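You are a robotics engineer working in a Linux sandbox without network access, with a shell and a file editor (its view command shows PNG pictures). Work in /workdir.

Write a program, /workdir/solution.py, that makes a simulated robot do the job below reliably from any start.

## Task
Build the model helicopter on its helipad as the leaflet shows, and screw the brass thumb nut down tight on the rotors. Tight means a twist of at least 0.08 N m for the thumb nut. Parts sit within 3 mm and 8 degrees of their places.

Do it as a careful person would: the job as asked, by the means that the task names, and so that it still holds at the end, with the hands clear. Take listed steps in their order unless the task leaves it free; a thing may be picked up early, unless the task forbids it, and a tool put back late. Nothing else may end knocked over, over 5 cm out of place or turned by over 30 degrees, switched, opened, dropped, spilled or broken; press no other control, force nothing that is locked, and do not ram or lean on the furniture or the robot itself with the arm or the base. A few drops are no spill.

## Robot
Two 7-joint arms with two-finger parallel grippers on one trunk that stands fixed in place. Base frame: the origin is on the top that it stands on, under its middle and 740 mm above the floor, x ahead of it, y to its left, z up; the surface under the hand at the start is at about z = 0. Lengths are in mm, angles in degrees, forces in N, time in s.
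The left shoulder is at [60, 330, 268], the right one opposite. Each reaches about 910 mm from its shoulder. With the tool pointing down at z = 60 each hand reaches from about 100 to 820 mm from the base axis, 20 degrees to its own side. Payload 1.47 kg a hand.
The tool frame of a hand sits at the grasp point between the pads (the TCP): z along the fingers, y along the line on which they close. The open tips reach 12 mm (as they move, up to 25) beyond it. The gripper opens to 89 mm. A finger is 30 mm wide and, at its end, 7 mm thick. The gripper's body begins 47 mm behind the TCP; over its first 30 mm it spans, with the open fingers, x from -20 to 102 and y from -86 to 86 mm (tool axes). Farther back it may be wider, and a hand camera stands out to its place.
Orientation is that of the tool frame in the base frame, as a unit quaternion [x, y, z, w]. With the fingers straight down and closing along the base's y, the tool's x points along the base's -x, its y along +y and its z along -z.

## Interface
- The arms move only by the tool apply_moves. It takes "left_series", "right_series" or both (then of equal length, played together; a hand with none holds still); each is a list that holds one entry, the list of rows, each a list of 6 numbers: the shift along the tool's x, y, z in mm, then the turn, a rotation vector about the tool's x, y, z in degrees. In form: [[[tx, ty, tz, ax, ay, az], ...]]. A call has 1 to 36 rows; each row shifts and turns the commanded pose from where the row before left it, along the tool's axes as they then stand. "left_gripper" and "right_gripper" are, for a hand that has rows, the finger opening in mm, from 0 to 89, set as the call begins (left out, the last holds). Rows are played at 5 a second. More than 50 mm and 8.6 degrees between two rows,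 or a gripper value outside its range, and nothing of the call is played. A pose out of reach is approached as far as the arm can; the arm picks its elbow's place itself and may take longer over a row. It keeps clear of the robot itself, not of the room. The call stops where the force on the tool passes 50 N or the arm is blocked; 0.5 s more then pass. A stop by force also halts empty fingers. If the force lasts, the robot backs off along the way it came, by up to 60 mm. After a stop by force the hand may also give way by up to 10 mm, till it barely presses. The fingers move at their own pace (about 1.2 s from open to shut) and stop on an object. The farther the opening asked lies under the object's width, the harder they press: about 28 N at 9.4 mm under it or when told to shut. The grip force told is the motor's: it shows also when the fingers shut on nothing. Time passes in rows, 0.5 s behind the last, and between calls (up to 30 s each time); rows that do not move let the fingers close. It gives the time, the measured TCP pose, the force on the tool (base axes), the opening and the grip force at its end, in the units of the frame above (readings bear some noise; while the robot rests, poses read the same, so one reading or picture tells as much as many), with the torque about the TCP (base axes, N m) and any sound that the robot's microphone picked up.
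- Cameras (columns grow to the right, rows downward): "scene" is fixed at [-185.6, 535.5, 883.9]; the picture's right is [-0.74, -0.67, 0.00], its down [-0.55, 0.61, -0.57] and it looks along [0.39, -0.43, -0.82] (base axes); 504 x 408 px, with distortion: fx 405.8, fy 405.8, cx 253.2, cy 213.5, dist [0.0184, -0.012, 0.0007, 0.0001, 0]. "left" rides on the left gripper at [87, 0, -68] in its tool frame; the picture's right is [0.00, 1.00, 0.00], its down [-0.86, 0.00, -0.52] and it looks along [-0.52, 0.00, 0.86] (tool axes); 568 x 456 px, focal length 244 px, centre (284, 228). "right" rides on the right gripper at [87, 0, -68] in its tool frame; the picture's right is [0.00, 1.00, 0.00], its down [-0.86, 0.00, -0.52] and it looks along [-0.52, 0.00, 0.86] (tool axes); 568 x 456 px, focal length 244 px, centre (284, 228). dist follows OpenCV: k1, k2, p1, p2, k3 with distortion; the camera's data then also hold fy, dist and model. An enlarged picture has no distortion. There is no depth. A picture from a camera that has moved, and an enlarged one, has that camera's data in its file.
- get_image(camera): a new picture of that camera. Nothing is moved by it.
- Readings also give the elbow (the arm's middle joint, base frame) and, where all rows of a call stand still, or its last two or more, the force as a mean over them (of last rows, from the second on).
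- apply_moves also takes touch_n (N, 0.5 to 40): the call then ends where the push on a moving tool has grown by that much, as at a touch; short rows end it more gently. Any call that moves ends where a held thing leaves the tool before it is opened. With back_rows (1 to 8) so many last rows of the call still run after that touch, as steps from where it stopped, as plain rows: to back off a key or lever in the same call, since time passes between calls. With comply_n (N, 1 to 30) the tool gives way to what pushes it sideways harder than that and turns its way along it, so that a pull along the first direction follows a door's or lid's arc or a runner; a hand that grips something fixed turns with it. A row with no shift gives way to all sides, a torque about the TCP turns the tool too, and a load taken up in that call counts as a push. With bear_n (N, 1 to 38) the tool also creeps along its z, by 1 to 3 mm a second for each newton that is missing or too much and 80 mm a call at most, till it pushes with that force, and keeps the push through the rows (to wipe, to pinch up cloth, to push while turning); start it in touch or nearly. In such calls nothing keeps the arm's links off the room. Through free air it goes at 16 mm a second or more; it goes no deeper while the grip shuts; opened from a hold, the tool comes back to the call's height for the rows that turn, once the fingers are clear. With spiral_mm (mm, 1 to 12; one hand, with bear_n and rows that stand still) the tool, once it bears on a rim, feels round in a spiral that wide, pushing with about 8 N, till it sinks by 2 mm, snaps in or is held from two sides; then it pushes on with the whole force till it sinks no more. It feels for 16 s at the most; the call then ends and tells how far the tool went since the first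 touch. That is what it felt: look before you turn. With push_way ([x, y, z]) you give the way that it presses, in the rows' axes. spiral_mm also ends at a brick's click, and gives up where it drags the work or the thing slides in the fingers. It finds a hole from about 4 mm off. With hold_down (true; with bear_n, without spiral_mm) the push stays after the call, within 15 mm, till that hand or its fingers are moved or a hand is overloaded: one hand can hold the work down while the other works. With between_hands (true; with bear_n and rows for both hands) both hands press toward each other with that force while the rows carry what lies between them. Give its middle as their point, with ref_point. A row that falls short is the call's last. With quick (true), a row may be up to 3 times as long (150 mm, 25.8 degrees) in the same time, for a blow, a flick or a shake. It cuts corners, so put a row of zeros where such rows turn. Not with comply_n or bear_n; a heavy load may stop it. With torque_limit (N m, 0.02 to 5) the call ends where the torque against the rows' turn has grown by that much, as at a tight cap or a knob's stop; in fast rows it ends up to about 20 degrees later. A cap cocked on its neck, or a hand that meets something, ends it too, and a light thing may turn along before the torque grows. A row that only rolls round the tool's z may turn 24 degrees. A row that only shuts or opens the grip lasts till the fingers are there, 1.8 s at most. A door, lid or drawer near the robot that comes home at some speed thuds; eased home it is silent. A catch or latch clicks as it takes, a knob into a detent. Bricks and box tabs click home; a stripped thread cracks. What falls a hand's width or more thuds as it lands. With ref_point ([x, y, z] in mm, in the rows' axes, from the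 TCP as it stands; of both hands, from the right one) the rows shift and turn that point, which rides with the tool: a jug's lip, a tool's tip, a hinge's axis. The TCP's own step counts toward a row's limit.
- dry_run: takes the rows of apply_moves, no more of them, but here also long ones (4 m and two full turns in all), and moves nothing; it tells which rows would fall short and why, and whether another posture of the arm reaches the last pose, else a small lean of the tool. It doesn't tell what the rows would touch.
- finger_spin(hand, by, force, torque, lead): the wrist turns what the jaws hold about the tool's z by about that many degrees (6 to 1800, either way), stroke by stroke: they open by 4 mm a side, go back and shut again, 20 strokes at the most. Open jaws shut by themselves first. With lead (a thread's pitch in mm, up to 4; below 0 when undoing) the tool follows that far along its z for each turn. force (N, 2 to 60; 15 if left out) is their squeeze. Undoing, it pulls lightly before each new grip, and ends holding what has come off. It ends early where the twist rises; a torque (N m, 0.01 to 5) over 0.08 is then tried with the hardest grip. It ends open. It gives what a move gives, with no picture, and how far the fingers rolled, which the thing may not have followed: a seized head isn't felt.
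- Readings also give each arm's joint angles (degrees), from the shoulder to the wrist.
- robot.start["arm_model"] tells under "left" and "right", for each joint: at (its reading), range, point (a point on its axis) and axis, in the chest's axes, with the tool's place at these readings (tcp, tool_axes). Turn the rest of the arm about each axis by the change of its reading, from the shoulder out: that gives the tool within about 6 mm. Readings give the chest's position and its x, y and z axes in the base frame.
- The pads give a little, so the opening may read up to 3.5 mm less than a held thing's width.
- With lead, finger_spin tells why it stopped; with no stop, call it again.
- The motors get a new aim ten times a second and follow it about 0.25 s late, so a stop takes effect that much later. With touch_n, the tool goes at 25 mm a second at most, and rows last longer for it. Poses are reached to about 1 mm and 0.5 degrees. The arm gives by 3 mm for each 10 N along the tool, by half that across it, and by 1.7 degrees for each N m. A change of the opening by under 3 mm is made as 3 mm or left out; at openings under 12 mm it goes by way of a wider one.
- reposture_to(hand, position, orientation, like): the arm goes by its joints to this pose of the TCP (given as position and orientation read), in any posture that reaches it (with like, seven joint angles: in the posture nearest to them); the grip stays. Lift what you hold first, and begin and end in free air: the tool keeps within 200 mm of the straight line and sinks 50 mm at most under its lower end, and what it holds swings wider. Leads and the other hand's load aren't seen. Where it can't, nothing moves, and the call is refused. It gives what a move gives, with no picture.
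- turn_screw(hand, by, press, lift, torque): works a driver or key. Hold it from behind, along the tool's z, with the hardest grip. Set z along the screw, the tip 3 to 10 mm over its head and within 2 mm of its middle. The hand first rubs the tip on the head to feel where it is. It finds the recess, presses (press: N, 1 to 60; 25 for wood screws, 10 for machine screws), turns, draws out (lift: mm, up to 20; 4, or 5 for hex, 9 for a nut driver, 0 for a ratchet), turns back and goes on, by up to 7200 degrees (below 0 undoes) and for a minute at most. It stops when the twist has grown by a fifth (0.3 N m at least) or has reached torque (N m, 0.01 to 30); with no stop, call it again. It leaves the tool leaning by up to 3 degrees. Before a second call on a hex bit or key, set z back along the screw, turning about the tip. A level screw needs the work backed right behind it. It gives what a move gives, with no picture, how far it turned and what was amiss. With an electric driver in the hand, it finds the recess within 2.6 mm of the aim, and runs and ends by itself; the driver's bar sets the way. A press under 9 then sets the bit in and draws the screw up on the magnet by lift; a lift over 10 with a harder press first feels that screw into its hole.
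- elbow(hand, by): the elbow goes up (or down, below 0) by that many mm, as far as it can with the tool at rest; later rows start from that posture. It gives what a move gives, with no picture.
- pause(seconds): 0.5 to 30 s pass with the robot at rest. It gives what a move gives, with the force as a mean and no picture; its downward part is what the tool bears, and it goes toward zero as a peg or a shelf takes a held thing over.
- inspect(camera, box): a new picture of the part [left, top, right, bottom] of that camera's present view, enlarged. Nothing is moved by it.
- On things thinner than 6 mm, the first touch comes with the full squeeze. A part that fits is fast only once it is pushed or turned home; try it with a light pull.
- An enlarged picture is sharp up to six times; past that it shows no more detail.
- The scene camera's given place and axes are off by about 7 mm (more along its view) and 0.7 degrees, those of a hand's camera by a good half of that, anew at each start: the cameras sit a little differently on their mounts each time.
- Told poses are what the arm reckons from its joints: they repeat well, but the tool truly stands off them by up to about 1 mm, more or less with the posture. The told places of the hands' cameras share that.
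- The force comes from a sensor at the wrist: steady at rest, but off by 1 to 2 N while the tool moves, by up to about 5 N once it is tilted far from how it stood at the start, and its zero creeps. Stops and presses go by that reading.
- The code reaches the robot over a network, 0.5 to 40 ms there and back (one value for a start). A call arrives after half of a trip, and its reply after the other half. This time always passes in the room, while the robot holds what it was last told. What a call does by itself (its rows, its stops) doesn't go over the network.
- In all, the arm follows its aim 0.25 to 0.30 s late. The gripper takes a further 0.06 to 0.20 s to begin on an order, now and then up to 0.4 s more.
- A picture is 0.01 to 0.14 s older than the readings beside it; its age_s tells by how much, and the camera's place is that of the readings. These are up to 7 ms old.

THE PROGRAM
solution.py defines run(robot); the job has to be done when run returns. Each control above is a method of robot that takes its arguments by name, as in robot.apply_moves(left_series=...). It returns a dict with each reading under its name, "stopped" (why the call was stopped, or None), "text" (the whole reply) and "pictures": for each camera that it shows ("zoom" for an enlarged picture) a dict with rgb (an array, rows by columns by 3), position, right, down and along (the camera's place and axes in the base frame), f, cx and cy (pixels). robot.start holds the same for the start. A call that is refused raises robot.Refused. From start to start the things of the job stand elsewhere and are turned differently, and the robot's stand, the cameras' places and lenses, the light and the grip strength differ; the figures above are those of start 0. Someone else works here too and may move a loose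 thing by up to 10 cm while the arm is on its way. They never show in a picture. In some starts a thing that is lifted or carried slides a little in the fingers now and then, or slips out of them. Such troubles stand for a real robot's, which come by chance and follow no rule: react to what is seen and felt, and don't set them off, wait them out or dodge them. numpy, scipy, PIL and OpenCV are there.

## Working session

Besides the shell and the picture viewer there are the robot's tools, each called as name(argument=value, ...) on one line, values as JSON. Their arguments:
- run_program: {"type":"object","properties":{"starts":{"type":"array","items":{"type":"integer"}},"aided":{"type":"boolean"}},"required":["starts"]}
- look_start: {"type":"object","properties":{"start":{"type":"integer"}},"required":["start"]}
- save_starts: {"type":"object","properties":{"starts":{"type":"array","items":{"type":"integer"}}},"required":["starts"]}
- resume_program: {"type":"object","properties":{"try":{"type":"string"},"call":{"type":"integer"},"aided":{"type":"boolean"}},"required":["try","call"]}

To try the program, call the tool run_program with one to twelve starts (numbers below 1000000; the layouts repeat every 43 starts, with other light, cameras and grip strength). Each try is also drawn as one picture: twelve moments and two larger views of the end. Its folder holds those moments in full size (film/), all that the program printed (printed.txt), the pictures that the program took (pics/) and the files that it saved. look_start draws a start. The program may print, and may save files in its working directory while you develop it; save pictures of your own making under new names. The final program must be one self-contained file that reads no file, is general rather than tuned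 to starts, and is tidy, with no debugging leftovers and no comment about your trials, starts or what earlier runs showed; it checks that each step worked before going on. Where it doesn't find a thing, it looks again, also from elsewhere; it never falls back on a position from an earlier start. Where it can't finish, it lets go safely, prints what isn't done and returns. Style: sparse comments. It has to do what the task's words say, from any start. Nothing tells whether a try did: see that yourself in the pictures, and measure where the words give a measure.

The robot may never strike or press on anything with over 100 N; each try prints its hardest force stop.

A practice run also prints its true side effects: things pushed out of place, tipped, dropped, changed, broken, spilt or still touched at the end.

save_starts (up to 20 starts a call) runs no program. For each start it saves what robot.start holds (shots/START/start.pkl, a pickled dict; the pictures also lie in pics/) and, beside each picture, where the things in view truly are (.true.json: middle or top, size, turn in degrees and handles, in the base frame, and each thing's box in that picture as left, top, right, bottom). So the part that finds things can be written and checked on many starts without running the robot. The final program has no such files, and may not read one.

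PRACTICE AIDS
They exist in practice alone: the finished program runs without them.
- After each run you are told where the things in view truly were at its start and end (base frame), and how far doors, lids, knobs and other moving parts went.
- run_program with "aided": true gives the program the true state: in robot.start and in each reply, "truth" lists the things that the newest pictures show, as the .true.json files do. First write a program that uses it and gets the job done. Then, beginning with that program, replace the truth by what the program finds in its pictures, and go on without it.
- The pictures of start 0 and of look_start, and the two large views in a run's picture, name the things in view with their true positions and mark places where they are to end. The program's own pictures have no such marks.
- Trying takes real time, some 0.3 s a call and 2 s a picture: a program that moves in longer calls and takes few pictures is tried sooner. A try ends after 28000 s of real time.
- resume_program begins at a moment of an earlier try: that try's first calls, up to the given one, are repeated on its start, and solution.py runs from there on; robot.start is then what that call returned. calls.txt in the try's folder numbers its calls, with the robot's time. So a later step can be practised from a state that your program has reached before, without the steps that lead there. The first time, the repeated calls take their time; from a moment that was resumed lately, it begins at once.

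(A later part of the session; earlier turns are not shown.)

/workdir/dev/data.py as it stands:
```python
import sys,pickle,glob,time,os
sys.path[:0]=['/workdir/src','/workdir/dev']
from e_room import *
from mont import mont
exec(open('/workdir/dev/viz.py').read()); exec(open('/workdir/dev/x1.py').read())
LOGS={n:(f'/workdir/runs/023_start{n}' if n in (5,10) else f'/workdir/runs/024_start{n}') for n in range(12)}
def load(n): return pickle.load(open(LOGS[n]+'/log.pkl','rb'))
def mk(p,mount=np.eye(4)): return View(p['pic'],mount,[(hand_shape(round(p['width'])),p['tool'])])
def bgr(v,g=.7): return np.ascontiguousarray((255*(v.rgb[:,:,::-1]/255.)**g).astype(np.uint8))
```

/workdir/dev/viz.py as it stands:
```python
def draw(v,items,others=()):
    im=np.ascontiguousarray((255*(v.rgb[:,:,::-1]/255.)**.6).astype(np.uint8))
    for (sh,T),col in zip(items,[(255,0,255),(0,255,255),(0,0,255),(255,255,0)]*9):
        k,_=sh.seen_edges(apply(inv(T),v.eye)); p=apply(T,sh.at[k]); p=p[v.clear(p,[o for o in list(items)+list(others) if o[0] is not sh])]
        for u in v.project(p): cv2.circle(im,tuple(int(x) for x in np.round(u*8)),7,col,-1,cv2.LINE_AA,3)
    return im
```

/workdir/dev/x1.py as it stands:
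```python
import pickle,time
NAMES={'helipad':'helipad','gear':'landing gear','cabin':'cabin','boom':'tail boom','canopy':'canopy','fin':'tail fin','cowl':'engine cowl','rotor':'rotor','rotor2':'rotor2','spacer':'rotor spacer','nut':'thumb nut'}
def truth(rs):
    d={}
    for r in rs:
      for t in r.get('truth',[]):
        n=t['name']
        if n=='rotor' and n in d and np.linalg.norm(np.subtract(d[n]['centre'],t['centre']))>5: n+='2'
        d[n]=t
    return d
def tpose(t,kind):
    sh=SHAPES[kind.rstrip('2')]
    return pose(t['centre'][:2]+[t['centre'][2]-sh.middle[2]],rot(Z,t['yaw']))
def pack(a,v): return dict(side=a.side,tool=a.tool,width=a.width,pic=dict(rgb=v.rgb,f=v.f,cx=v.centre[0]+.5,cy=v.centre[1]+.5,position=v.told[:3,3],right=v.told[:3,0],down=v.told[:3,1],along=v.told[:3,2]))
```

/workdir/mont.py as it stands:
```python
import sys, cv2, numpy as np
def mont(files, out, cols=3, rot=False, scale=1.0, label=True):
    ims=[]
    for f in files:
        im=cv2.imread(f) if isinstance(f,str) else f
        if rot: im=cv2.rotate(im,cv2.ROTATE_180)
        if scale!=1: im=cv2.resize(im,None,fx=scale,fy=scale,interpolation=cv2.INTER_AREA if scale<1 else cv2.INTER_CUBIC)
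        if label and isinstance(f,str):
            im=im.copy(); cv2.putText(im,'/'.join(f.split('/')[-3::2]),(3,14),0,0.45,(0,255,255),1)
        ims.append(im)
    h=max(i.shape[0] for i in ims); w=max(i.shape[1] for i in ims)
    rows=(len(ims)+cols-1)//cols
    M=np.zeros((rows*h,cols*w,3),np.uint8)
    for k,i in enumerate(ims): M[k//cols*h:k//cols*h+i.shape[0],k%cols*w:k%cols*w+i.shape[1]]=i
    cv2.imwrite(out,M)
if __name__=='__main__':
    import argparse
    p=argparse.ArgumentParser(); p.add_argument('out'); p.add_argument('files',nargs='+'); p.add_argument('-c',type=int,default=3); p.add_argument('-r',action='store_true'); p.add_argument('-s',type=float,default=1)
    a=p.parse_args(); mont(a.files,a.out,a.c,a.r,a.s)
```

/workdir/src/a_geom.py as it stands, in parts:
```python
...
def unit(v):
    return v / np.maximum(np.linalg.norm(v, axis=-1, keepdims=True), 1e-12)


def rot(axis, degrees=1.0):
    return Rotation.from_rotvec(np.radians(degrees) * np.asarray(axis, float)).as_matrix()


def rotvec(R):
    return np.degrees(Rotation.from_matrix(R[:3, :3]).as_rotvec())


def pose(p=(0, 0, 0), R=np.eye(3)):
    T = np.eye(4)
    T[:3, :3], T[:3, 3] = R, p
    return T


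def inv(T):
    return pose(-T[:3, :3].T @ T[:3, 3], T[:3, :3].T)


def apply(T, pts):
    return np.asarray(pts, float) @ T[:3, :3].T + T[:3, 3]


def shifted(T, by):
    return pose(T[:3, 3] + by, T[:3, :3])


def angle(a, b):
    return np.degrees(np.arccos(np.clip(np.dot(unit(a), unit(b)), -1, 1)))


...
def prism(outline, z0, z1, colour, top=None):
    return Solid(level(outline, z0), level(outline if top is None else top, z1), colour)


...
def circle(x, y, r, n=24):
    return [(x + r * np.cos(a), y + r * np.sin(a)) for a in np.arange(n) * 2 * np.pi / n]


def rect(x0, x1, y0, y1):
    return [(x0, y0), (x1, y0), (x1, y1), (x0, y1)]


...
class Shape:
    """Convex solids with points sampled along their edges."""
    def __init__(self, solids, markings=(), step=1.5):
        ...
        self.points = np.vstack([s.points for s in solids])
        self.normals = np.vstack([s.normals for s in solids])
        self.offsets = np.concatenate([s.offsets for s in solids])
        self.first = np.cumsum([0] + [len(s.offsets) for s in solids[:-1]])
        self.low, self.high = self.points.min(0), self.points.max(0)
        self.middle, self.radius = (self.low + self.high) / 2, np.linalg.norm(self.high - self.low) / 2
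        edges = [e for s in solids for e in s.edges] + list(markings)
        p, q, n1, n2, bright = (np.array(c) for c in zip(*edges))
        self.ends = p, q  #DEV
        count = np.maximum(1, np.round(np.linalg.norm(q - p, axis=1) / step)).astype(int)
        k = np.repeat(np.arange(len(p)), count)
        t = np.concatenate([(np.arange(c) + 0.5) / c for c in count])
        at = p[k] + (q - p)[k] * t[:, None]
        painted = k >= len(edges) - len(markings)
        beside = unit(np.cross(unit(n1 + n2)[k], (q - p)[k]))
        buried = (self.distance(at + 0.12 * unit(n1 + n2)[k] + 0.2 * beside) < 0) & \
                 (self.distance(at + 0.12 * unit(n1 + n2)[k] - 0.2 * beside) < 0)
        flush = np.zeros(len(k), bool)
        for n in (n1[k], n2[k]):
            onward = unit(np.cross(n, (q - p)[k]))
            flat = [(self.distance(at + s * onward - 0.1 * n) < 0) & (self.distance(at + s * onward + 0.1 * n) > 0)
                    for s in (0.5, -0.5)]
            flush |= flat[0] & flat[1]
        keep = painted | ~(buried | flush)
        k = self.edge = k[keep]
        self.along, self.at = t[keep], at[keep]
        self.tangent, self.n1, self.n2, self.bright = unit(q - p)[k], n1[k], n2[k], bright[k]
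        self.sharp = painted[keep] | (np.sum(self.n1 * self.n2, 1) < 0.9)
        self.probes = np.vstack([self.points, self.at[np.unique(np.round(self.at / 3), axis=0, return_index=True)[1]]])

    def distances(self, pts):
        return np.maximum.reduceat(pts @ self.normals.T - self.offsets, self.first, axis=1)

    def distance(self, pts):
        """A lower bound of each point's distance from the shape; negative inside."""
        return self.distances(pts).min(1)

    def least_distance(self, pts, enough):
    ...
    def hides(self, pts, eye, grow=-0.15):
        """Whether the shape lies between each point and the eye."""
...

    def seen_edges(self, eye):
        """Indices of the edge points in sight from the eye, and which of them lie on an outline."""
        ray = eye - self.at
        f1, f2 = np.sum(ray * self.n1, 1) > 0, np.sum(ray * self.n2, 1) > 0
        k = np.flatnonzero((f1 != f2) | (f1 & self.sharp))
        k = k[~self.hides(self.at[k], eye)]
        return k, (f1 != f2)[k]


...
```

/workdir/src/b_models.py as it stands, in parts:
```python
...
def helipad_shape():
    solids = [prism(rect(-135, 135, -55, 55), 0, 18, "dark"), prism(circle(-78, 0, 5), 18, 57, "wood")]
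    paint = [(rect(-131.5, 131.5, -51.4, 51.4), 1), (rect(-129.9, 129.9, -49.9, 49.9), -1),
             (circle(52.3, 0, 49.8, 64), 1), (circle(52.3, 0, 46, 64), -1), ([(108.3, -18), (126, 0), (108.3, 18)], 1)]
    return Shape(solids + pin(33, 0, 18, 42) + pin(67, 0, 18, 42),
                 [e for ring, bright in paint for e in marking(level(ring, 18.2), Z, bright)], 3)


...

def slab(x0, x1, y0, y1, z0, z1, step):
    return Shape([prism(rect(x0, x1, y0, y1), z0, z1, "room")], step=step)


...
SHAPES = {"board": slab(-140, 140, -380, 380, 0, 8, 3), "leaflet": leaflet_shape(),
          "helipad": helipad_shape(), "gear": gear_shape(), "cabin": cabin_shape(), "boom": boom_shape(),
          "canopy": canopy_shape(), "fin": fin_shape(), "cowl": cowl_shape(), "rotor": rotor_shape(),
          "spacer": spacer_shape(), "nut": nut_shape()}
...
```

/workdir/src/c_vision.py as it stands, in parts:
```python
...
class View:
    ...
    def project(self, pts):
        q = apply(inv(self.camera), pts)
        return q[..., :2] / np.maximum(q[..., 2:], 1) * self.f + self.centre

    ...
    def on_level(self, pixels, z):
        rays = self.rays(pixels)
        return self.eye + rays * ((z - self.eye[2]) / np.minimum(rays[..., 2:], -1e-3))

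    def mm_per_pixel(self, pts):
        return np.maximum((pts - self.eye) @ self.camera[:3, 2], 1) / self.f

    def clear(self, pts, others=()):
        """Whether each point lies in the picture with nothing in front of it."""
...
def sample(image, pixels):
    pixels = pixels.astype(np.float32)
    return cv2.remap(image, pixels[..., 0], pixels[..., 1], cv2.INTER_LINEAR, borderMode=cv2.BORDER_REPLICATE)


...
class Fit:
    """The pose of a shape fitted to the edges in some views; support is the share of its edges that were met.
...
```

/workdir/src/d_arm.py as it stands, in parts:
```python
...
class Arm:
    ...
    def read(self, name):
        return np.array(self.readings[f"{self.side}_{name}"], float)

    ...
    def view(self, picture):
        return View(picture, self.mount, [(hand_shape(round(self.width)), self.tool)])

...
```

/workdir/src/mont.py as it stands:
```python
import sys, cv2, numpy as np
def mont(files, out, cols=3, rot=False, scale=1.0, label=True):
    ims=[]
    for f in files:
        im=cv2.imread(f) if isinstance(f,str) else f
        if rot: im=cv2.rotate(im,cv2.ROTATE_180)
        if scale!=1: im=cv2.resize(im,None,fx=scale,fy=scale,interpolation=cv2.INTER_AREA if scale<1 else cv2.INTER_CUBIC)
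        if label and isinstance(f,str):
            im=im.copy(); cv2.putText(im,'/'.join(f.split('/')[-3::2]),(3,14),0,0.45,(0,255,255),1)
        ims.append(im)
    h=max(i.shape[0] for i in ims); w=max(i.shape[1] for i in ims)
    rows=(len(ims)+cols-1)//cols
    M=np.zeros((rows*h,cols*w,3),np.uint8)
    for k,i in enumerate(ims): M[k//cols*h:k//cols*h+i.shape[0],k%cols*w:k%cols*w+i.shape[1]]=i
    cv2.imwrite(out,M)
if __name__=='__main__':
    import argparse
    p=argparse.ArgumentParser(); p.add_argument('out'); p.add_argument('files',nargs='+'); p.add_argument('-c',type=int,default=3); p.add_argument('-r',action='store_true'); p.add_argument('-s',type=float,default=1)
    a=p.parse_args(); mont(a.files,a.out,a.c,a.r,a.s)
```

View /workdir/tmp/col.png

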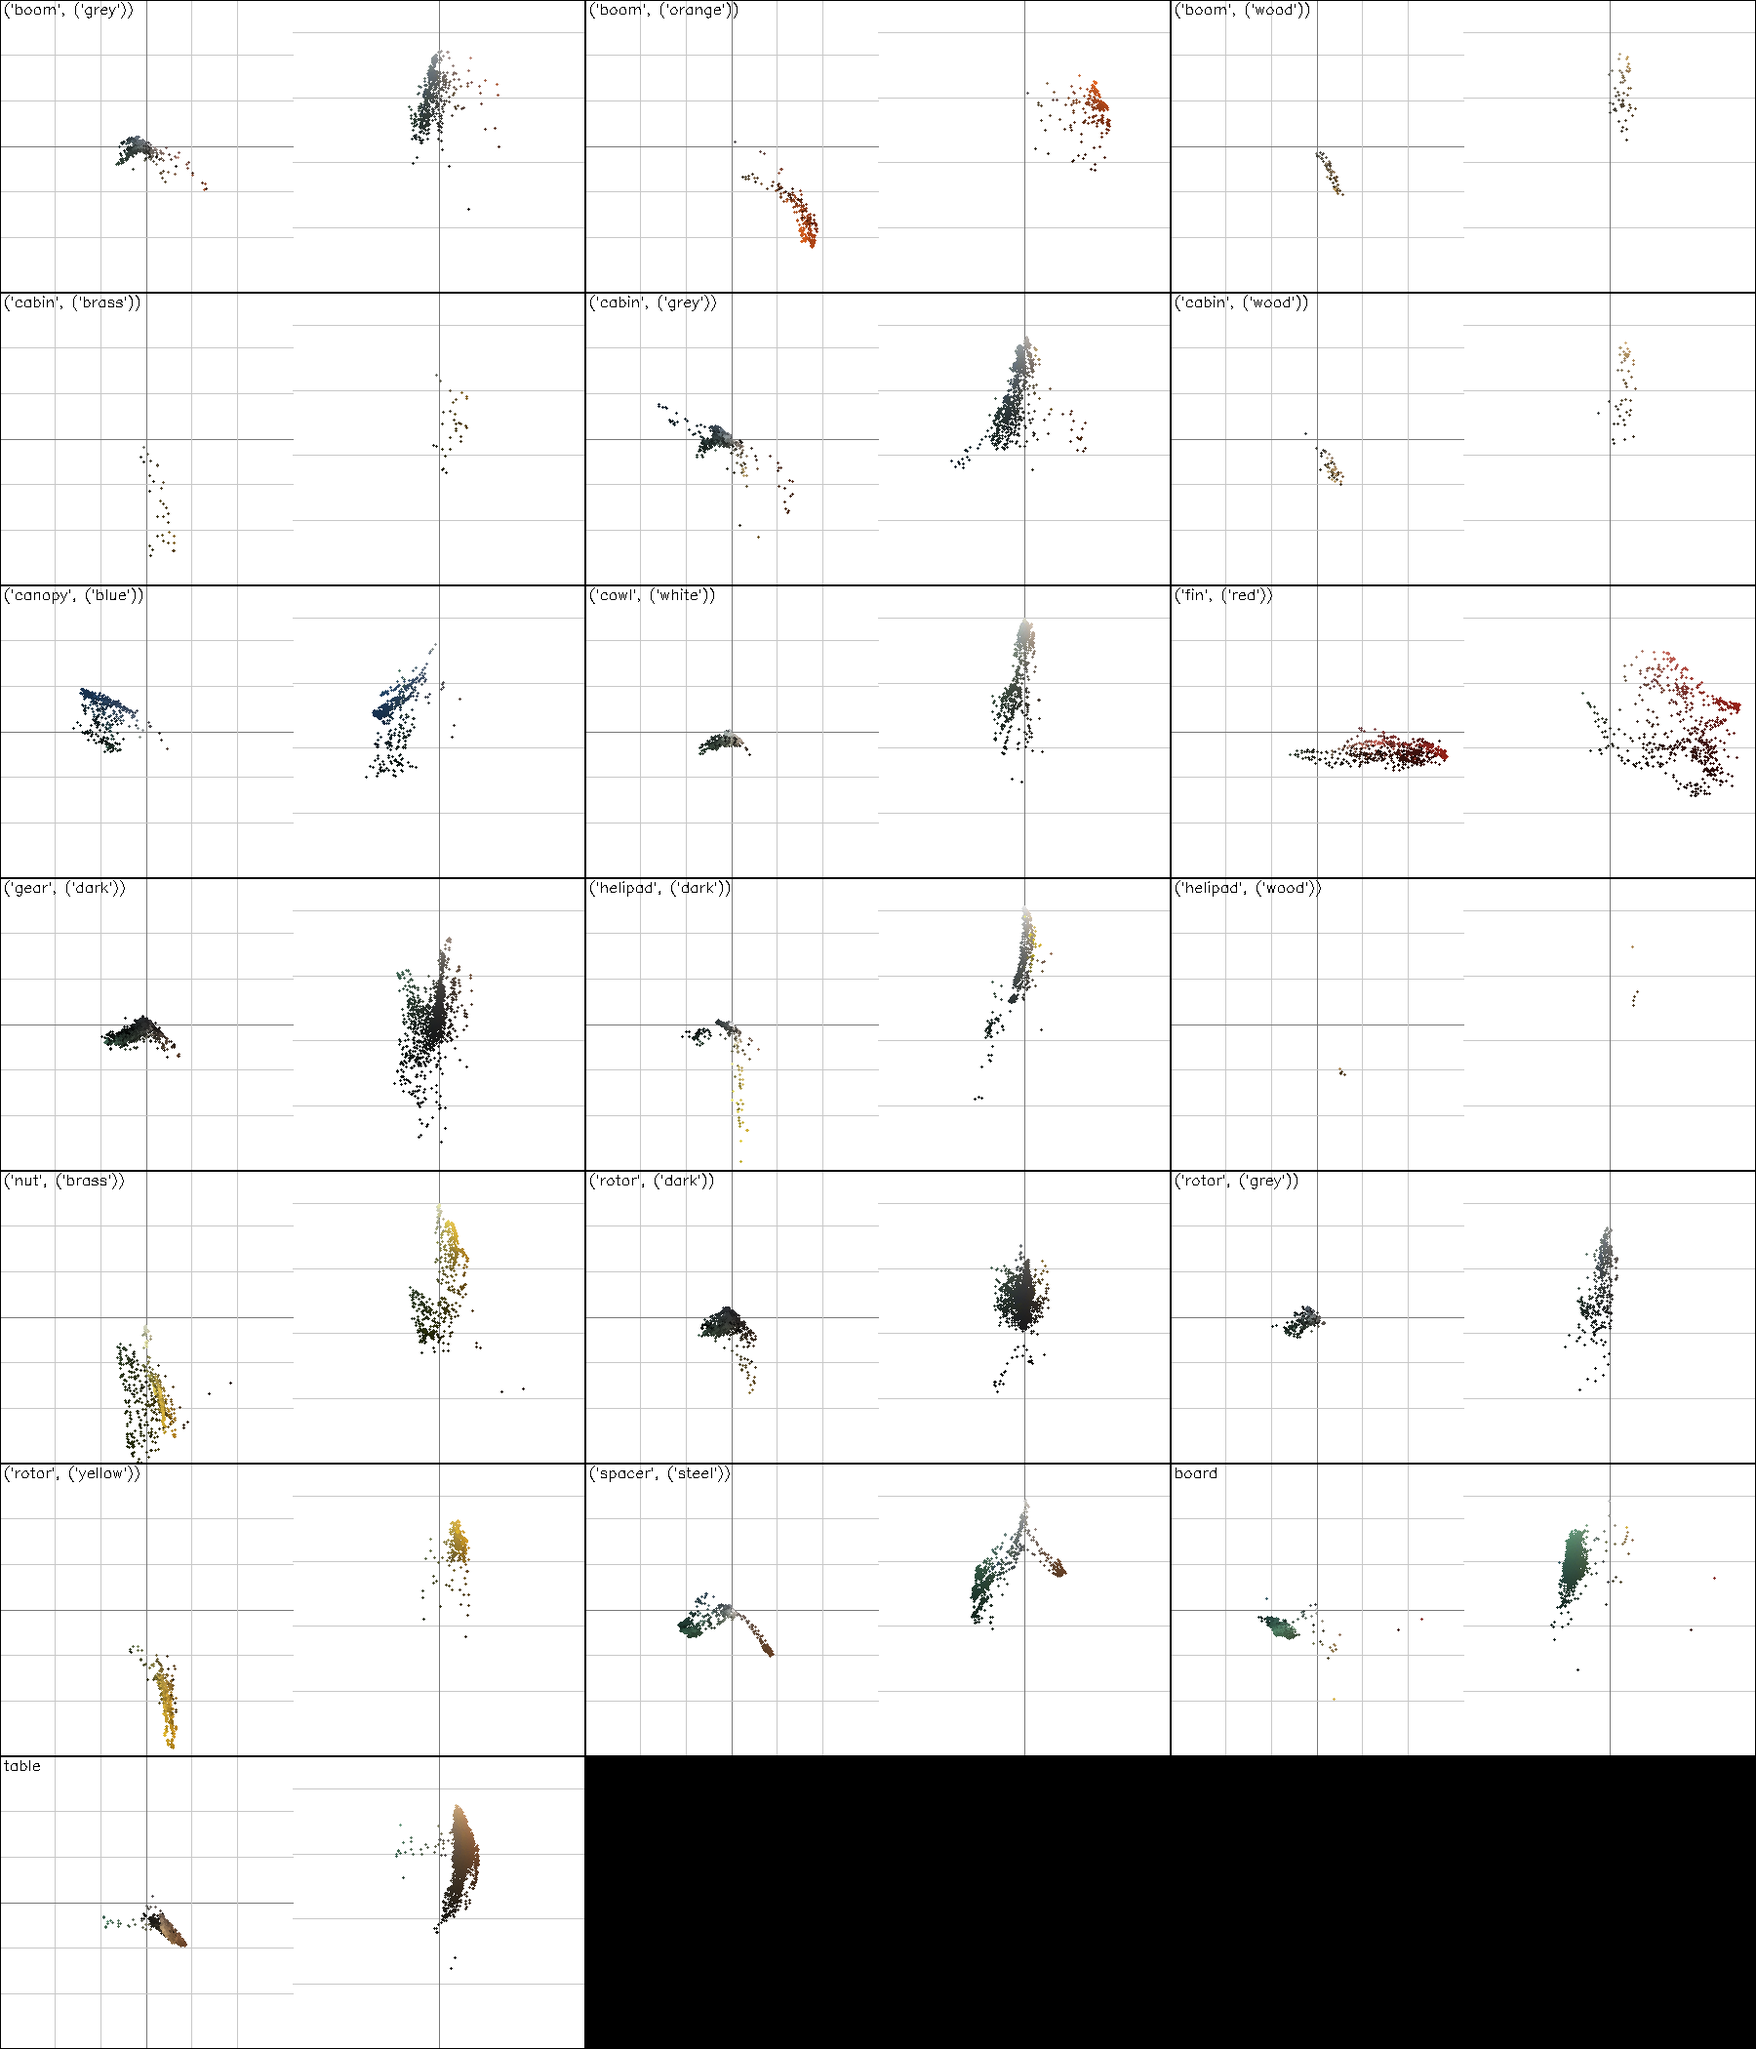

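```bash
cd /workdir && cat > tmp/a.py <<'EOF'
import sys; sys.path.insert(0,'/workdir/dev')
from data import *
for n in range(12):
    Tr=load(n)['truth']; b=Tr['helicopter project board']; l=Tr['helicopter leaflet']
    B=pose(b['centre'][:2]+[0],rot(Z,b['yaw']+90))
    print(n,b['centre'],b['yaw'],np.round(apply(inv(B),l['centre'])),l['yaw']-b['yaw'],[(k,Tr[m]['tilt']) for k,m in NAMES.items() if m in Tr and Tr[m]['tilt']>1],[k for k,m in NAMES.items() if m not in Tr])
for k,s in SHAPES.items(): print(k,len(s.at),len(s.probes),len(s.offsets),round(s.radius))
EOF
python3 tmp/a.py
```

```text
0 [271.0, 123.0, 6.0] -91.0 [266. -44. 133.] 2.0 [('boom', 2), ('fin', 80)] []
1 [285.0, 5.0, 6.0] -90.0 [270.   0. 133.] 0.0 [] []
2 [331.0, -35.0, 6.0] -90.0 [267.  33. 133.] 3.0 [('fin', 21)] []
3 [335.0, 155.0, 6.0] -90.0 [269.  -5. 133.] 0.0 [('helipad', 3), ('boom', 2), ('cowl', 12), ('spacer', 34)] []
4 [333.0, 124.0, 6.0] -89.0 [264. -36. 133.] -1.0 [('canopy', 15)] []
5 [335.0, 18.0, 6.0] -90.0 [265. -18. 133.] -1.0 [('fin', 101), ('spacer', 90), ('nut', 43)] []
6 [329.0, -92.0, 6.0] -90.0 [277.  38. 133.] 0.0 [('boom', 2), ('fin', 101)] []
7 [326.0, -27.0, 6.0] -86.0 [279. -58. 133.] -6.0 [('helipad', 6), ('canopy', 13)] []
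8 [291.0, -38.0, 6.0] -91.0 [264.  15. 133.] 0.0 [('gear', 9), ('boom', 9), ('canopy', 14)] []
9 [326.0, -49.0, 6.0] -89.0 [273.  15. 133.] -4.0 [] []
10 [288.0, 12.0, 6.0] -92.0 [271.  10. 133.] 1.0 [('rotor', 90)] []
11 [335.0, -45.0, 6.0] -90.0 [269.   7. 133.] 3.0 [] []
board 1396 1404 6 405
leaflet 464 468 5 266
helipad 2076 1256 104 149
gear 1416 632 54 51
cabin 2684 1291 236 88
boom 948 506 86 71
canopy 592 209 16 30
fin 514 186 16 25
cowl 644 236 10 32
rotor 932 518 44 105
spacer 432 184 26 13
nut 600 240 52 20
```

```bash
cd /workdir && python3 - <<'EOF'
import re
s=open('src/a_geom.py').read()
s=s.replace('''    def distances(self, pts):
        return np.maximum.reduceat(pts @ self.normals.T - self.offsets, self.first, axis=1)

    def distance(self, pts):
        """A lower bound of each point's distance from the shape; negative inside."""
        return self.distances(pts).min(1)
''','''    @functools.cached_property
    def skin(self):
        """Points spread over the surface, with their normals and colours."""
        triangles = [(f[0], f[i], f[i + 1], n, s.colour) for s in self.solids
                     for f, n in zip(s.faces, s.normals) for i in range(1, len(f) - 1)]
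        a, b, c, normals, colours = (np.array(column) for column in zip(*triangles))
        area = np.cumsum(np.linalg.norm(np.cross(b - a, c - a), axis=1))
        k = np.searchsorted(area, (np.arange(240) + 0.5) / 240 * area[-1])
        w = np.random.default_rng(0).dirichlet((1, 1, 1), len(k))
        pts = a[k] * w[:, :1] + b[k] * w[:, 1:2] + c[k] * w[:, 2:] + 0.2 * normals[k]
        free = self.distance(pts) > 0
        return pts[free], normals[k][free], colours[k][free]

    def distance(self, pts):
        """A lower bound of each point's distance from the shape; negative inside."""
        return np.maximum.reduceat(pts @ self.normals.T - self.offsets, self.first, axis=1).min(1)
''')
s=s.replace('''    def seen_edges(self, eye):
        """Indices of the edge points in sight from the eye, and which of them lie on an outline."""
        ray = eye - self.at
        f1, f2 = np.sum(ray * self.n1, 1) > 0, np.sum(ray * self.n2, 1) > 0
        k = np.flatnonzero((f1 != f2) | (f1 & self.sharp))
        k = k[~self.hides(self.at[k], eye)]
''','''    def seen_edges(self, eye, most=2000):
        """Indices of the edge points in sight from the eye, and which of them lie on an outline."""
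        f1, f2 = self.n1 @ eye > self.d1, self.n2 @ eye > self.d2
        k = np.flatnonzero((f1 != f2) | (f1 & self.sharp))
        k = k[::len(k) // most + 1]
        k = k[~self.hides(self.at[k], eye)]
''')
s=s.replace('''        self.sharp = painted[keep]''','''        self.d1, self.d2 = np.sum(self.at * self.n1, 1), np.sum(self.at * self.n2, 1)
        self.sharp = painted[keep]''')
s=s.replace('''        k = self.edge = k[keep]
        self.along, self.at = t[keep], at[keep]
''','''        k, self.at = k[keep], at[keep]
''')
s=s.replace("        self.ends = p, q  #DEV\n","")
open('src/a_geom.py','w').write(s)
s=open('src/b_models.py').read()
s=s.replace('''prism(rect(-135, 135, -55, 55), 0, 18, "dark")''','''prism(rect(-135, 135, -55, 55), 0, 18, "slate")''')
s=s.replace('''def slab(x0, x1, y0, y1, z0, z1, step):
    return Shape([prism(rect(x0, x1, y0, y1), z0, z1, "room")], step=step)''','''def slab(x0, x1, y0, y1, z0, z1, step):
    return Shape([prism(rect(x0, x1, y0, y1), z0, z1, "green")], step=step)''')
open('src/b_models.py','w').write(s)
EOF
cat > src/f_find.py <<'EOF'
from e_room import *

# A colour is a stretch in (log red/green, log blue/green), its width, and a range of log brightness.
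COLOURS = {"green": ((-0.56, -0.12), (-0.3, -0.25), 0.08, 2.8, 6), "blue": ((-0.75, 0.45), (-0.3, 0.28), 0.12, 2, 6),
           "slate": ((-0.2, 0.04), (0.06, -0.06), 0.08, 3, 6), "grey": ((-0.2, 0.06), (0.05, -0.03), 0.08, 3.7, 5.4),
           "dark": ((-0.14, -0.03), (0.05, 0), 0.09, 1, 4.4), "white": ((-0.08, 0), (0.08, -0.1), 0.07, 4.6, 6),
           "steel": ((-0.3, 0.12), (0.04, -0.04), 0.09, 3.7, 6), "red": ((0.55, -0.1), (1.4, -0.25), 0.14, 2, 6),
           "orange": ((0.62, -0.6), (0.9, -1.15), 0.12, 3.2, 6), "wood": ((0.12, -0.2), (0.25, -0.5), 0.1, 3.6, 6),
           "yellow": ((0.12, -0.72), (0.25, -1.6), 0.12, 4, 6), "brass": ((-0.12, -0.62), (0.2, -1.6), 0.22, 2.6, 6)}

# Each thing's telling colour, the middle and the radius of that patch.
PATCHES = {"leaflet": ("white", (0, 0, 0), 200), "helipad": ("slate", (0, 0, 18), 110), "gear": ("dark", (0, 0, 10), 28),
           "cabin": ("grey", (0, 0, 28), 45), "boom": ("orange", (-27, 0, 12), 22), "canopy": ("blue", (-3, 0, 14), 16),
           "fin": ("red", (1, 0, 14), 14), "cowl": ("white", (0, 0, 12), 20), "rotor": ("yellow", (96, 0, 9), 8),
           "spacer": ("steel", (0, 0, 8), 7), "nut": ("brass", (0, 0, 9), 11)}
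ROUND = ("spacer", "nut")


def likeness(rgb, colour):
    a, b, width, darkest, brightest = COLOURS[colour]
    log = np.log(rgb + np.float32(6))
    chroma, along = log[..., ::2] - log[..., 1:2] - np.float32(a), np.subtract(b, a, dtype=np.float32)
    off = chroma - np.clip(chroma @ along / (along @ along), 0, 1)[..., None] * along
    beyond = log.mean(-1) - np.clip(log.mean(-1), darkest, brightest)
    return np.exp(-0.5 * (off[..., 0] ** 2 + off[..., 1] ** 2) / width ** 2 - 12 * beyond ** 2)


def coloured(view, shape, T, others=()):
    """How well the colours in the view agree with a shape's, or None if it is out of sight."""
    pts, normals, colours = shape.skin
    facing = np.sum(unit(apply(inv(T), view.eye) - pts) * normals, 1)
    k = np.flatnonzero((facing > 0.1) & view.clear(apply(T, pts), [(shape, T), *others]))
    if len(k) < 8:
        return None
    rgb = sample(view.image, view.project(apply(T, pts[k]))[None])[0]
    return sum(likeness(rgb, c) @ (facing[k] * (colours[k] == c)) for c in set(colours[k])) / facing[k].sum()


def attitudes(kind, tilts):
    """Rotations from upright by these tilts, in all directions that make a difference."""
    for tilt in tilts:
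        for way in (0,) if kind in ROUND or tilt % 180 == 0 else range(0, 360, 45 if tilt <= 45 else 90):
            if kind != "rotor" or way % 180 == 0:
                yield rot(rot(Z, way) @ X, tilt)


class Scan:
    """Coarse maps of the edges and colours in a view, over which the outline of one kind of thing is slid."""

    def __init__(self, view, kind):
        self.view, self.kind, self.shape = view, kind, SHAPES[kind]
        self.cell = float(np.clip(self.shape.radius / 25, 1.2, 4))
        size = np.round(view.size * min(1, view.mm_per_pixel(view.on_level(view.size / 2, 8)) / self.cell)).astype(int)
        self.zoom = size / view.size
        image = cv2.resize(view.image, size, interpolation=cv2.INTER_AREA)
        gx, gy = (cv2.Sobel(np.log(image + 20), cv2.CV_32F, *d, scale=1 / 8) for d in ((1, 0), (0, 1)))
        total = np.sum(gx ** 2 + gy ** 2, 2) + 1e-9
        self.edge = np.clip(np.sqrt(total) / 0.2 - 0.15, 0, 1)
        self.colours = sorted(set(self.shape.skin[2]))
        maps = [self.edge * (np.sum((gx * np.cos(a) + gy * np.sin(a)) ** 2, 2) / total) ** 3
                for a in np.arange(8) * np.pi / 8]
        maps = [0.5 * (m + cv2.dilate(m, np.ones((3, 3)))) for m in maps] + [likeness(image, c) for c in self.colours]
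        self.patch = likeness(image, PATCHES[kind][0])
        self.reach = int((7 + 0.45 * PATCHES[kind][2]) / self.cell)
        self.windows = np.lib.stride_tricks.sliding_window_view(
            np.pad(np.float32(maps), [(0, 0)] + [(2 * self.reach + 1,) * 2] * 2), (2 * self.reach + 1,) * 2, (1, 2))

    def cells(self, pts):
        return (self.view.project(pts) + 0.5) * self.zoom - 0.5

    def seeds(self, allowed, known, count):
        """Pixels where the thing's colour gathers, apart from the known things, with the strength of each."""
        pixels = (np.moveaxis(np.indices(self.edge.shape)[::-1], 0, -1) + 0.5) / self.zoom - 0.5
        free = allowed(self.view.on_level(pixels, 8)).astype(np.float32)
        for shape, T in self.view.blockers + list(known):
            for solid in shape.solids:
                pts = apply(T, solid.points)
                if self.view.mm_per_pixel(pts).min() * self.view.f > 10:
                    outline = cv2.convexHull(np.round(self.cells(pts)).astype(np.int32))
                    cv2.fillConvexPoly(free, outline, 0.3 if solid.colour == "slate" else 0)
                    cv2.polylines(free, [outline], True, 0, 3)
        radius = PATCHES[self.kind][2] / self.cell
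        patch, edge = (cv2.GaussianBlur(m * free, (0, 0), r * radius) for m, r in ((self.patch, 0.5), (self.edge, 0.7)))
        evidence = patch * np.minimum(edge, 1.5 / radius)
        for _ in range(count):
            y, x = np.unravel_index(evidence.argmax(), evidence.shape)
            if evidence[y, x] > 0.02 / radius:
                yield evidence[y, x], pixels[y, x]
            cv2.circle(evidence, (int(x), int(y)), int(max(1.3 * radius, 1.5 * self.reach)), 0, -1)

    def slide(self, T):
        """The best score of the outline at a pose when shifted a little across the picture, and that pose."""
        shape, eye = self.shape, apply(inv(T), self.view.eye)
        k, outline = shape.seen_edges(eye, 160)
        u = self.cells(apply(T, shape.at[k]))
        along = self.cells(apply(T, shape.at[k] + shape.tangent[k])) - u
        channel = np.round(np.arctan2(-along[:, 0], along[:, 1]) * 8 / np.pi).astype(int) % 8
        weight = np.linalg.norm(along, axis=1) * np.where(outline | (shape.bright[k] != 0), 1, 0.4)
        pts, normals, colours = (column[::2] for column in shape.skin)
        facing = np.sum(unit(eye - pts) * normals, 1)
        front = facing > 0.1
        u = np.clip(np.round(np.vstack([u, self.cells(apply(T, pts[front]))])).astype(int) + self.reach + 1,
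                    0, np.array(self.windows.shape[2:0:-1]) - 1)
        channel = np.r_[channel, 8 + np.searchsorted(self.colours, colours[front])]
        weight = np.r_[weight / weight.sum(), 0.4 * facing[front] / facing[front].sum()].astype(np.float32)
        score = np.tensordot(weight, self.windows[channel, u[:, 1], u[:, 0]], 1)
        shift = (np.array(np.unravel_index(score.argmax(), score.shape))[::-1] - self.reach) / self.zoom
        middle = apply(T, shape.middle)
        return score.max(), shifted(T, self.view.on_level(self.view.project(middle) + shift, middle[2]) - middle)

    def guesses(self, pixel, ground, tilts, count):
        """The likeliest poses of the thing, lying on a level with its patch near the pixel."""
        shape, found = self.shape, []
        for R in attitudes(self.kind, tilts):
            turns = 1 if self.kind in ROUND and abs(R[2, 2]) > 0.99 else int(1.8 * shape.radius / self.cell) + 4
            lift, patch = ground - (shape.points @ R[2]).min(), R @ PATCHES[self.kind][1]
            for turn in (rot(Z, 360 * i / turns) for i in range(turns)):
                found.append(self.slide(pose(self.view.on_level(pixel, lift + patch[2]) - turn @ patch, turn @ R)))
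        best = []
        for score, T in sorted(found, key=lambda pair: -pair[0]):
            if len(best) < count and all(differ(self.kind, T, other) > 25 for _, other in best):
                best.append((score, T))
        return best


def likenesses(kind):
    """The turns about a part's upright axis that leave it looking the same."""
    step = 15 if kind in ROUND else 180 if kind in ("gear", "rotor") else 360
    return [pose(R=rot(Z, yaw)) for yaw in range(0, 360, step)]


def differ(kind, A, B):
    """The angle between two attitudes of a part, as far as it shows."""
    if kind in ROUND:
        return angle(A[:3, 2], B[:3, 2])
    return min(np.linalg.norm(rotvec(inv(A) @ B @ S)) for S in likenesses(kind))


def judged(shape, fit, views, others=()):
    """The fit with its merit: mostly the share of edges met, partly the colours."""
    tints = [t for t in (coloured(view, shape, fit.pose, others) for view in views) if t is not None]
    fit.tint = np.mean(tints) if tints else 0
    fit.merit = fit.support + 0.3 * fit.tint
    return fit
EOF
cat > tmp/find1.py <<'EOF'
import sys; sys.path.insert(0,'/workdir/dev')
from data import *
from f_find import *
np.set_printoptions(precision=2,suppress=True,linewidth=200)
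for n in map(int,sys.argv[1:]):
    L=load(n); Tr=L['truth']; vs=[mk(p) for p in L['pano']]
    b=Tr['helicopter project board']; B=pose(b['centre'][:2]+[0],rot(Z,b['yaw']+90))
    t=Tr['helicopter leaflet']; known=[(SHAPES['leaflet'],pose(t['centre'][:2]+[0],rot(Z,t['yaw']+90))@pose([-96.5,0,0]))]
    def allowed(p):
        q=apply(inv(B),p); return (np.abs(q[...,1])<560)&(p[...,0]>40)&(p[...,0]<700)&(np.hypot(p[...,0]-60,np.abs(p[...,1])-330)>80)
    print('--',n)
    for name in ('helipad','cabin','gear','boom','rotor','rotor2','cowl','canopy','fin','nut','spacer'):
        kind=name.rstrip('2'); sh=SHAPES[kind]; t0=time.time(); res=[]
        scans=[Scan(v,kind) for v in vs]
        seeds=sorted([(e,i,tuple(px)) for i,s in enumerate(scans) for e,px in s.seeds(allowed,known,3)],reverse=True)
        t1=time.time()
        for rank,(e,i,px) in enumerate(seeds):
            s=scans[i]; q=apply(inv(B),vs[i].on_level(px,8)); g=8 if abs(q[0])<140 and abs(q[1])<380 else 0
            for sc,T in s.guesses(np.array(px),g,(0,),2):
                f=judged(sh,Fit(sh,T,vs,(2.5*s.cell,2*s.cell,1.5*s.cell,2,1.5),spread=(10,10,3,5,5,10),others=known,play=3),vs,known)
                c=apply(f.pose,sh.middle); d=min(np.linalg.norm((c-x['centre'])[:2]) for m,x in Tr.items() if m.rstrip('2')==NAMES[kind])
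                res.append((f.merit,rank,sc,d,f))
        res.sort(key=lambda r:-r[0])
        if not res: print(name,'none'); continue
        m,rank,sc,d,f=res[0]; wrong=[r for r in res if r[3]>25]
        print(f'{name:8s} merit {m:.2f} sup {f.support:.2f} tint {f.tint:.2f} score {sc:.2f} rank {min([r[1] for r in res if r[3]<10]+[9])} d {d:.1f} tilt {angle(f.pose[:3,2],Z):.0f}/{Tr[NAMES[name]]["tilt"]} yaw {(np.degrees(np.arctan2(f.pose[1,0],f.pose[0,0]))-Tr[NAMES[name]]["yaw"]+180)%360-180:.0f}', 'wrong %.2f %.2f %.2f'%(wrong[0][0],wrong[0][4].tint,wrong[0][2]) if wrong else '','t %.1f %.1f'%(t1-t0,time.time()-t1))
        known.append((sh,f.pose))
EOF
python3 tmp/find1.py 0 3 5
```

```text
-- 0
helipad  merit 0.74 sup 0.74 tint 0.00 score 1.12 rank 0 d 5.2 tilt 1/0 yaw -1 wrong 0.32 0.00 0.71 t 0.0 1.1
cabin    merit 0.82 sup 0.82 tint 0.00 score 0.88 rank 0 d 4.3 tilt 0/0 yaw 0 wrong 0.26 0.00 0.53 t 0.1 1.0
gear     merit 0.68 sup 0.68 tint 0.00 score 1.06 rank 0 d 5.2 tilt 0/0 yaw -180 wrong 0.26 0.00 0.37 t 0.1 0.6
boom     merit 0.77 sup 0.77 tint 0.00 score 1.05 rank 1 d 4.5 tilt 2/2 yaw 1 wrong 0.26 0.00 0.71 t 0.1 0.5
rotor    merit 0.70 sup 0.70 tint 0.00 score 1.11 rank 2 d 6.0 tilt 1/0 yaw 180 wrong 0.20 0.00 0.57 t 0.0 0.5
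rotor2   merit 0.62 sup 0.62 tint 0.00 score 1.00 rank 3 d 5.2 tilt 19/0 yaw -1 wrong 0.37 0.00 0.58 t 0.0 0.6
cowl     merit 0.75 sup 0.75 tint 0.00 score 1.22 rank 0 d 6.2 tilt 3/0 yaw -0 wrong 0.31 0.00 0.53 t 0.3 0.4
canopy   merit 0.77 sup 0.64 tint 0.45 score 0.82 rank 0 d 7.8 tilt 1/0 yaw -0  t 0.4 0.4
fin      merit 0.50 sup 0.50 tint 0.00 score 0.83 rank 0 d 4.3 tilt 7/80 yaw 174  t 0.3 0.3
nut      merit 0.86 sup 0.86 tint 0.00 score 1.21 rank 0 d 7.4 tilt 2/0 yaw -38 wrong 0.22 0.00 0.40 t 0.3 0.1
spacer   merit 0.54 sup 0.54 tint 0.00 score 0.79 rank 1 d 1.5 tilt 4/0 yaw -84 wrong 0.35 0.00 0.53 t 0.3 0.1
-- 3
helipad  merit 0.80 sup 0.80 tint 0.00 score 0.98 rank 2 d 4.9 tilt 3/3 yaw 0 wrong 0.50 0.00 0.54 t 0.0 1.1
cabin    merit 0.81 sup 0.81 tint 0.00 score 0.98 rank 0 d 3.5 tilt 0/0 yaw 0 wrong 0.33 0.00 0.78 t 0.1 0.9
gear     merit 0.70 sup 0.70 tint 0.00 score 0.99 rank 0 d 3.3 tilt 1/0 yaw -180 wrong 0.30 0.00 0.58 t 0.1 0.6
boom     merit 0.87 sup 0.87 tint 0.00 score 1.08 rank 0 d 3.2 tilt 2/2 yaw 0 wrong 0.38 0.00 0.69 t 0.1 0.2
rotor    merit 0.86 sup 0.86 tint 0.00 score 1.07 rank 2 d 3.9 tilt 1/0 yaw -3 wrong 0.21 0.00 0.35 t 0.0 0.5
rotor2   merit 0.77 sup 0.77 tint 0.00 score 1.14 rank 2 d 4.6 tilt 4/0 yaw 3 wrong 0.21 0.00 0.35 t 0.0 0.5
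cowl     merit 0.90 sup 0.90 tint 0.00 score 1.05 rank 0 d 3.8 tilt 11/12 yaw -0 wrong 0.28 0.00 0.88 t 0.3 0.4
canopy   merit 0.83 sup 0.83 tint 0.00 score 1.05 rank 0 d 4.8 tilt 1/0 yaw 0  t 0.3 0.4
fin      merit 0.66 sup 0.66 tint 0.00 score 0.73 rank 0 d 4.7 tilt 1/0 yaw -0  t 0.3 0.4
nut      merit 0.85 sup 0.85 tint 0.00 score 1.29 rank 0 d 4.5 tilt 0/0 yaw -137  t 0.3 0.1
spacer   merit 0.43 sup 0.43 tint 0.00 score 0.76 rank 0 d 39.0 tilt 6/34 yaw 5 wrong 0.43 0.00 0.76 t 0.3 0.1
-- 5
helipad  merit 0.77 sup 0.77 tint 0.00 score 1.19 rank 0 d 1.6 tilt 0/0 yaw -0 wrong 0.47 0.00 0.76 t 0.0 1.2
cabin    merit 0.60 sup 0.60 tint 0.00 score 1.01 rank 0 d 5.7 tilt 0/0 yaw 0 wrong 0.26 0.00 0.56 t 0.1 1.1
gear     merit 0.55 sup 0.55 tint 0.00 score 1.05 rank 0 d 6.6 tilt 0/0 yaw 180 wrong 0.16 0.00 0.35 t 0.1 0.7
boom     merit 0.71 sup 0.71 tint 0.00 score 0.96 rank 1 d 3.7 tilt 1/0 yaw 1 wrong 0.28 0.00 0.45 t 0.1 0.6
rotor    merit 0.79 sup 0.79 tint 0.00 score 0.99 rank 0 d 3.6 tilt 1/0 yaw 163 wrong 0.31 0.00 0.54 t 0.0 0.6
rotor2   merit 0.76 sup 0.76 tint 0.00 score 1.18 rank 0 d 1.4 tilt 1/0 yaw 16 wrong 0.24 0.00 0.52 t 0.0 0.5
cowl     merit 0.64 sup 0.64 tint 0.00 score 1.20 rank 0 d 4.2 tilt 1/0 yaw -0  t 0.3 0.4
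canopy   merit 0.61 sup 0.61 tint 0.00 score 1.17 rank 0 d 4.0 tilt 1/0 yaw 0  t 0.4 0.4
fin      merit 0.56 sup 0.56 tint 0.00 score 0.88 rank 0 d 10.5 tilt 4/101 yaw 1 wrong 0.27 0.00 0.29 t 0.3 0.3
nut      merit 0.38 sup 0.38 tint 0.00 score 0.77 rank 1 d 6.9 tilt 6/43 yaw -54 wrong 0.29 0.00 0.42 t 0.3 0.1
spacer   merit 0.43 sup 0.43 tint 0.00 score 0.58 rank 0 d 279.5 tilt 3/90 yaw 77 wrong 0.43 0.00 0.58 t 0.3 0.1
```

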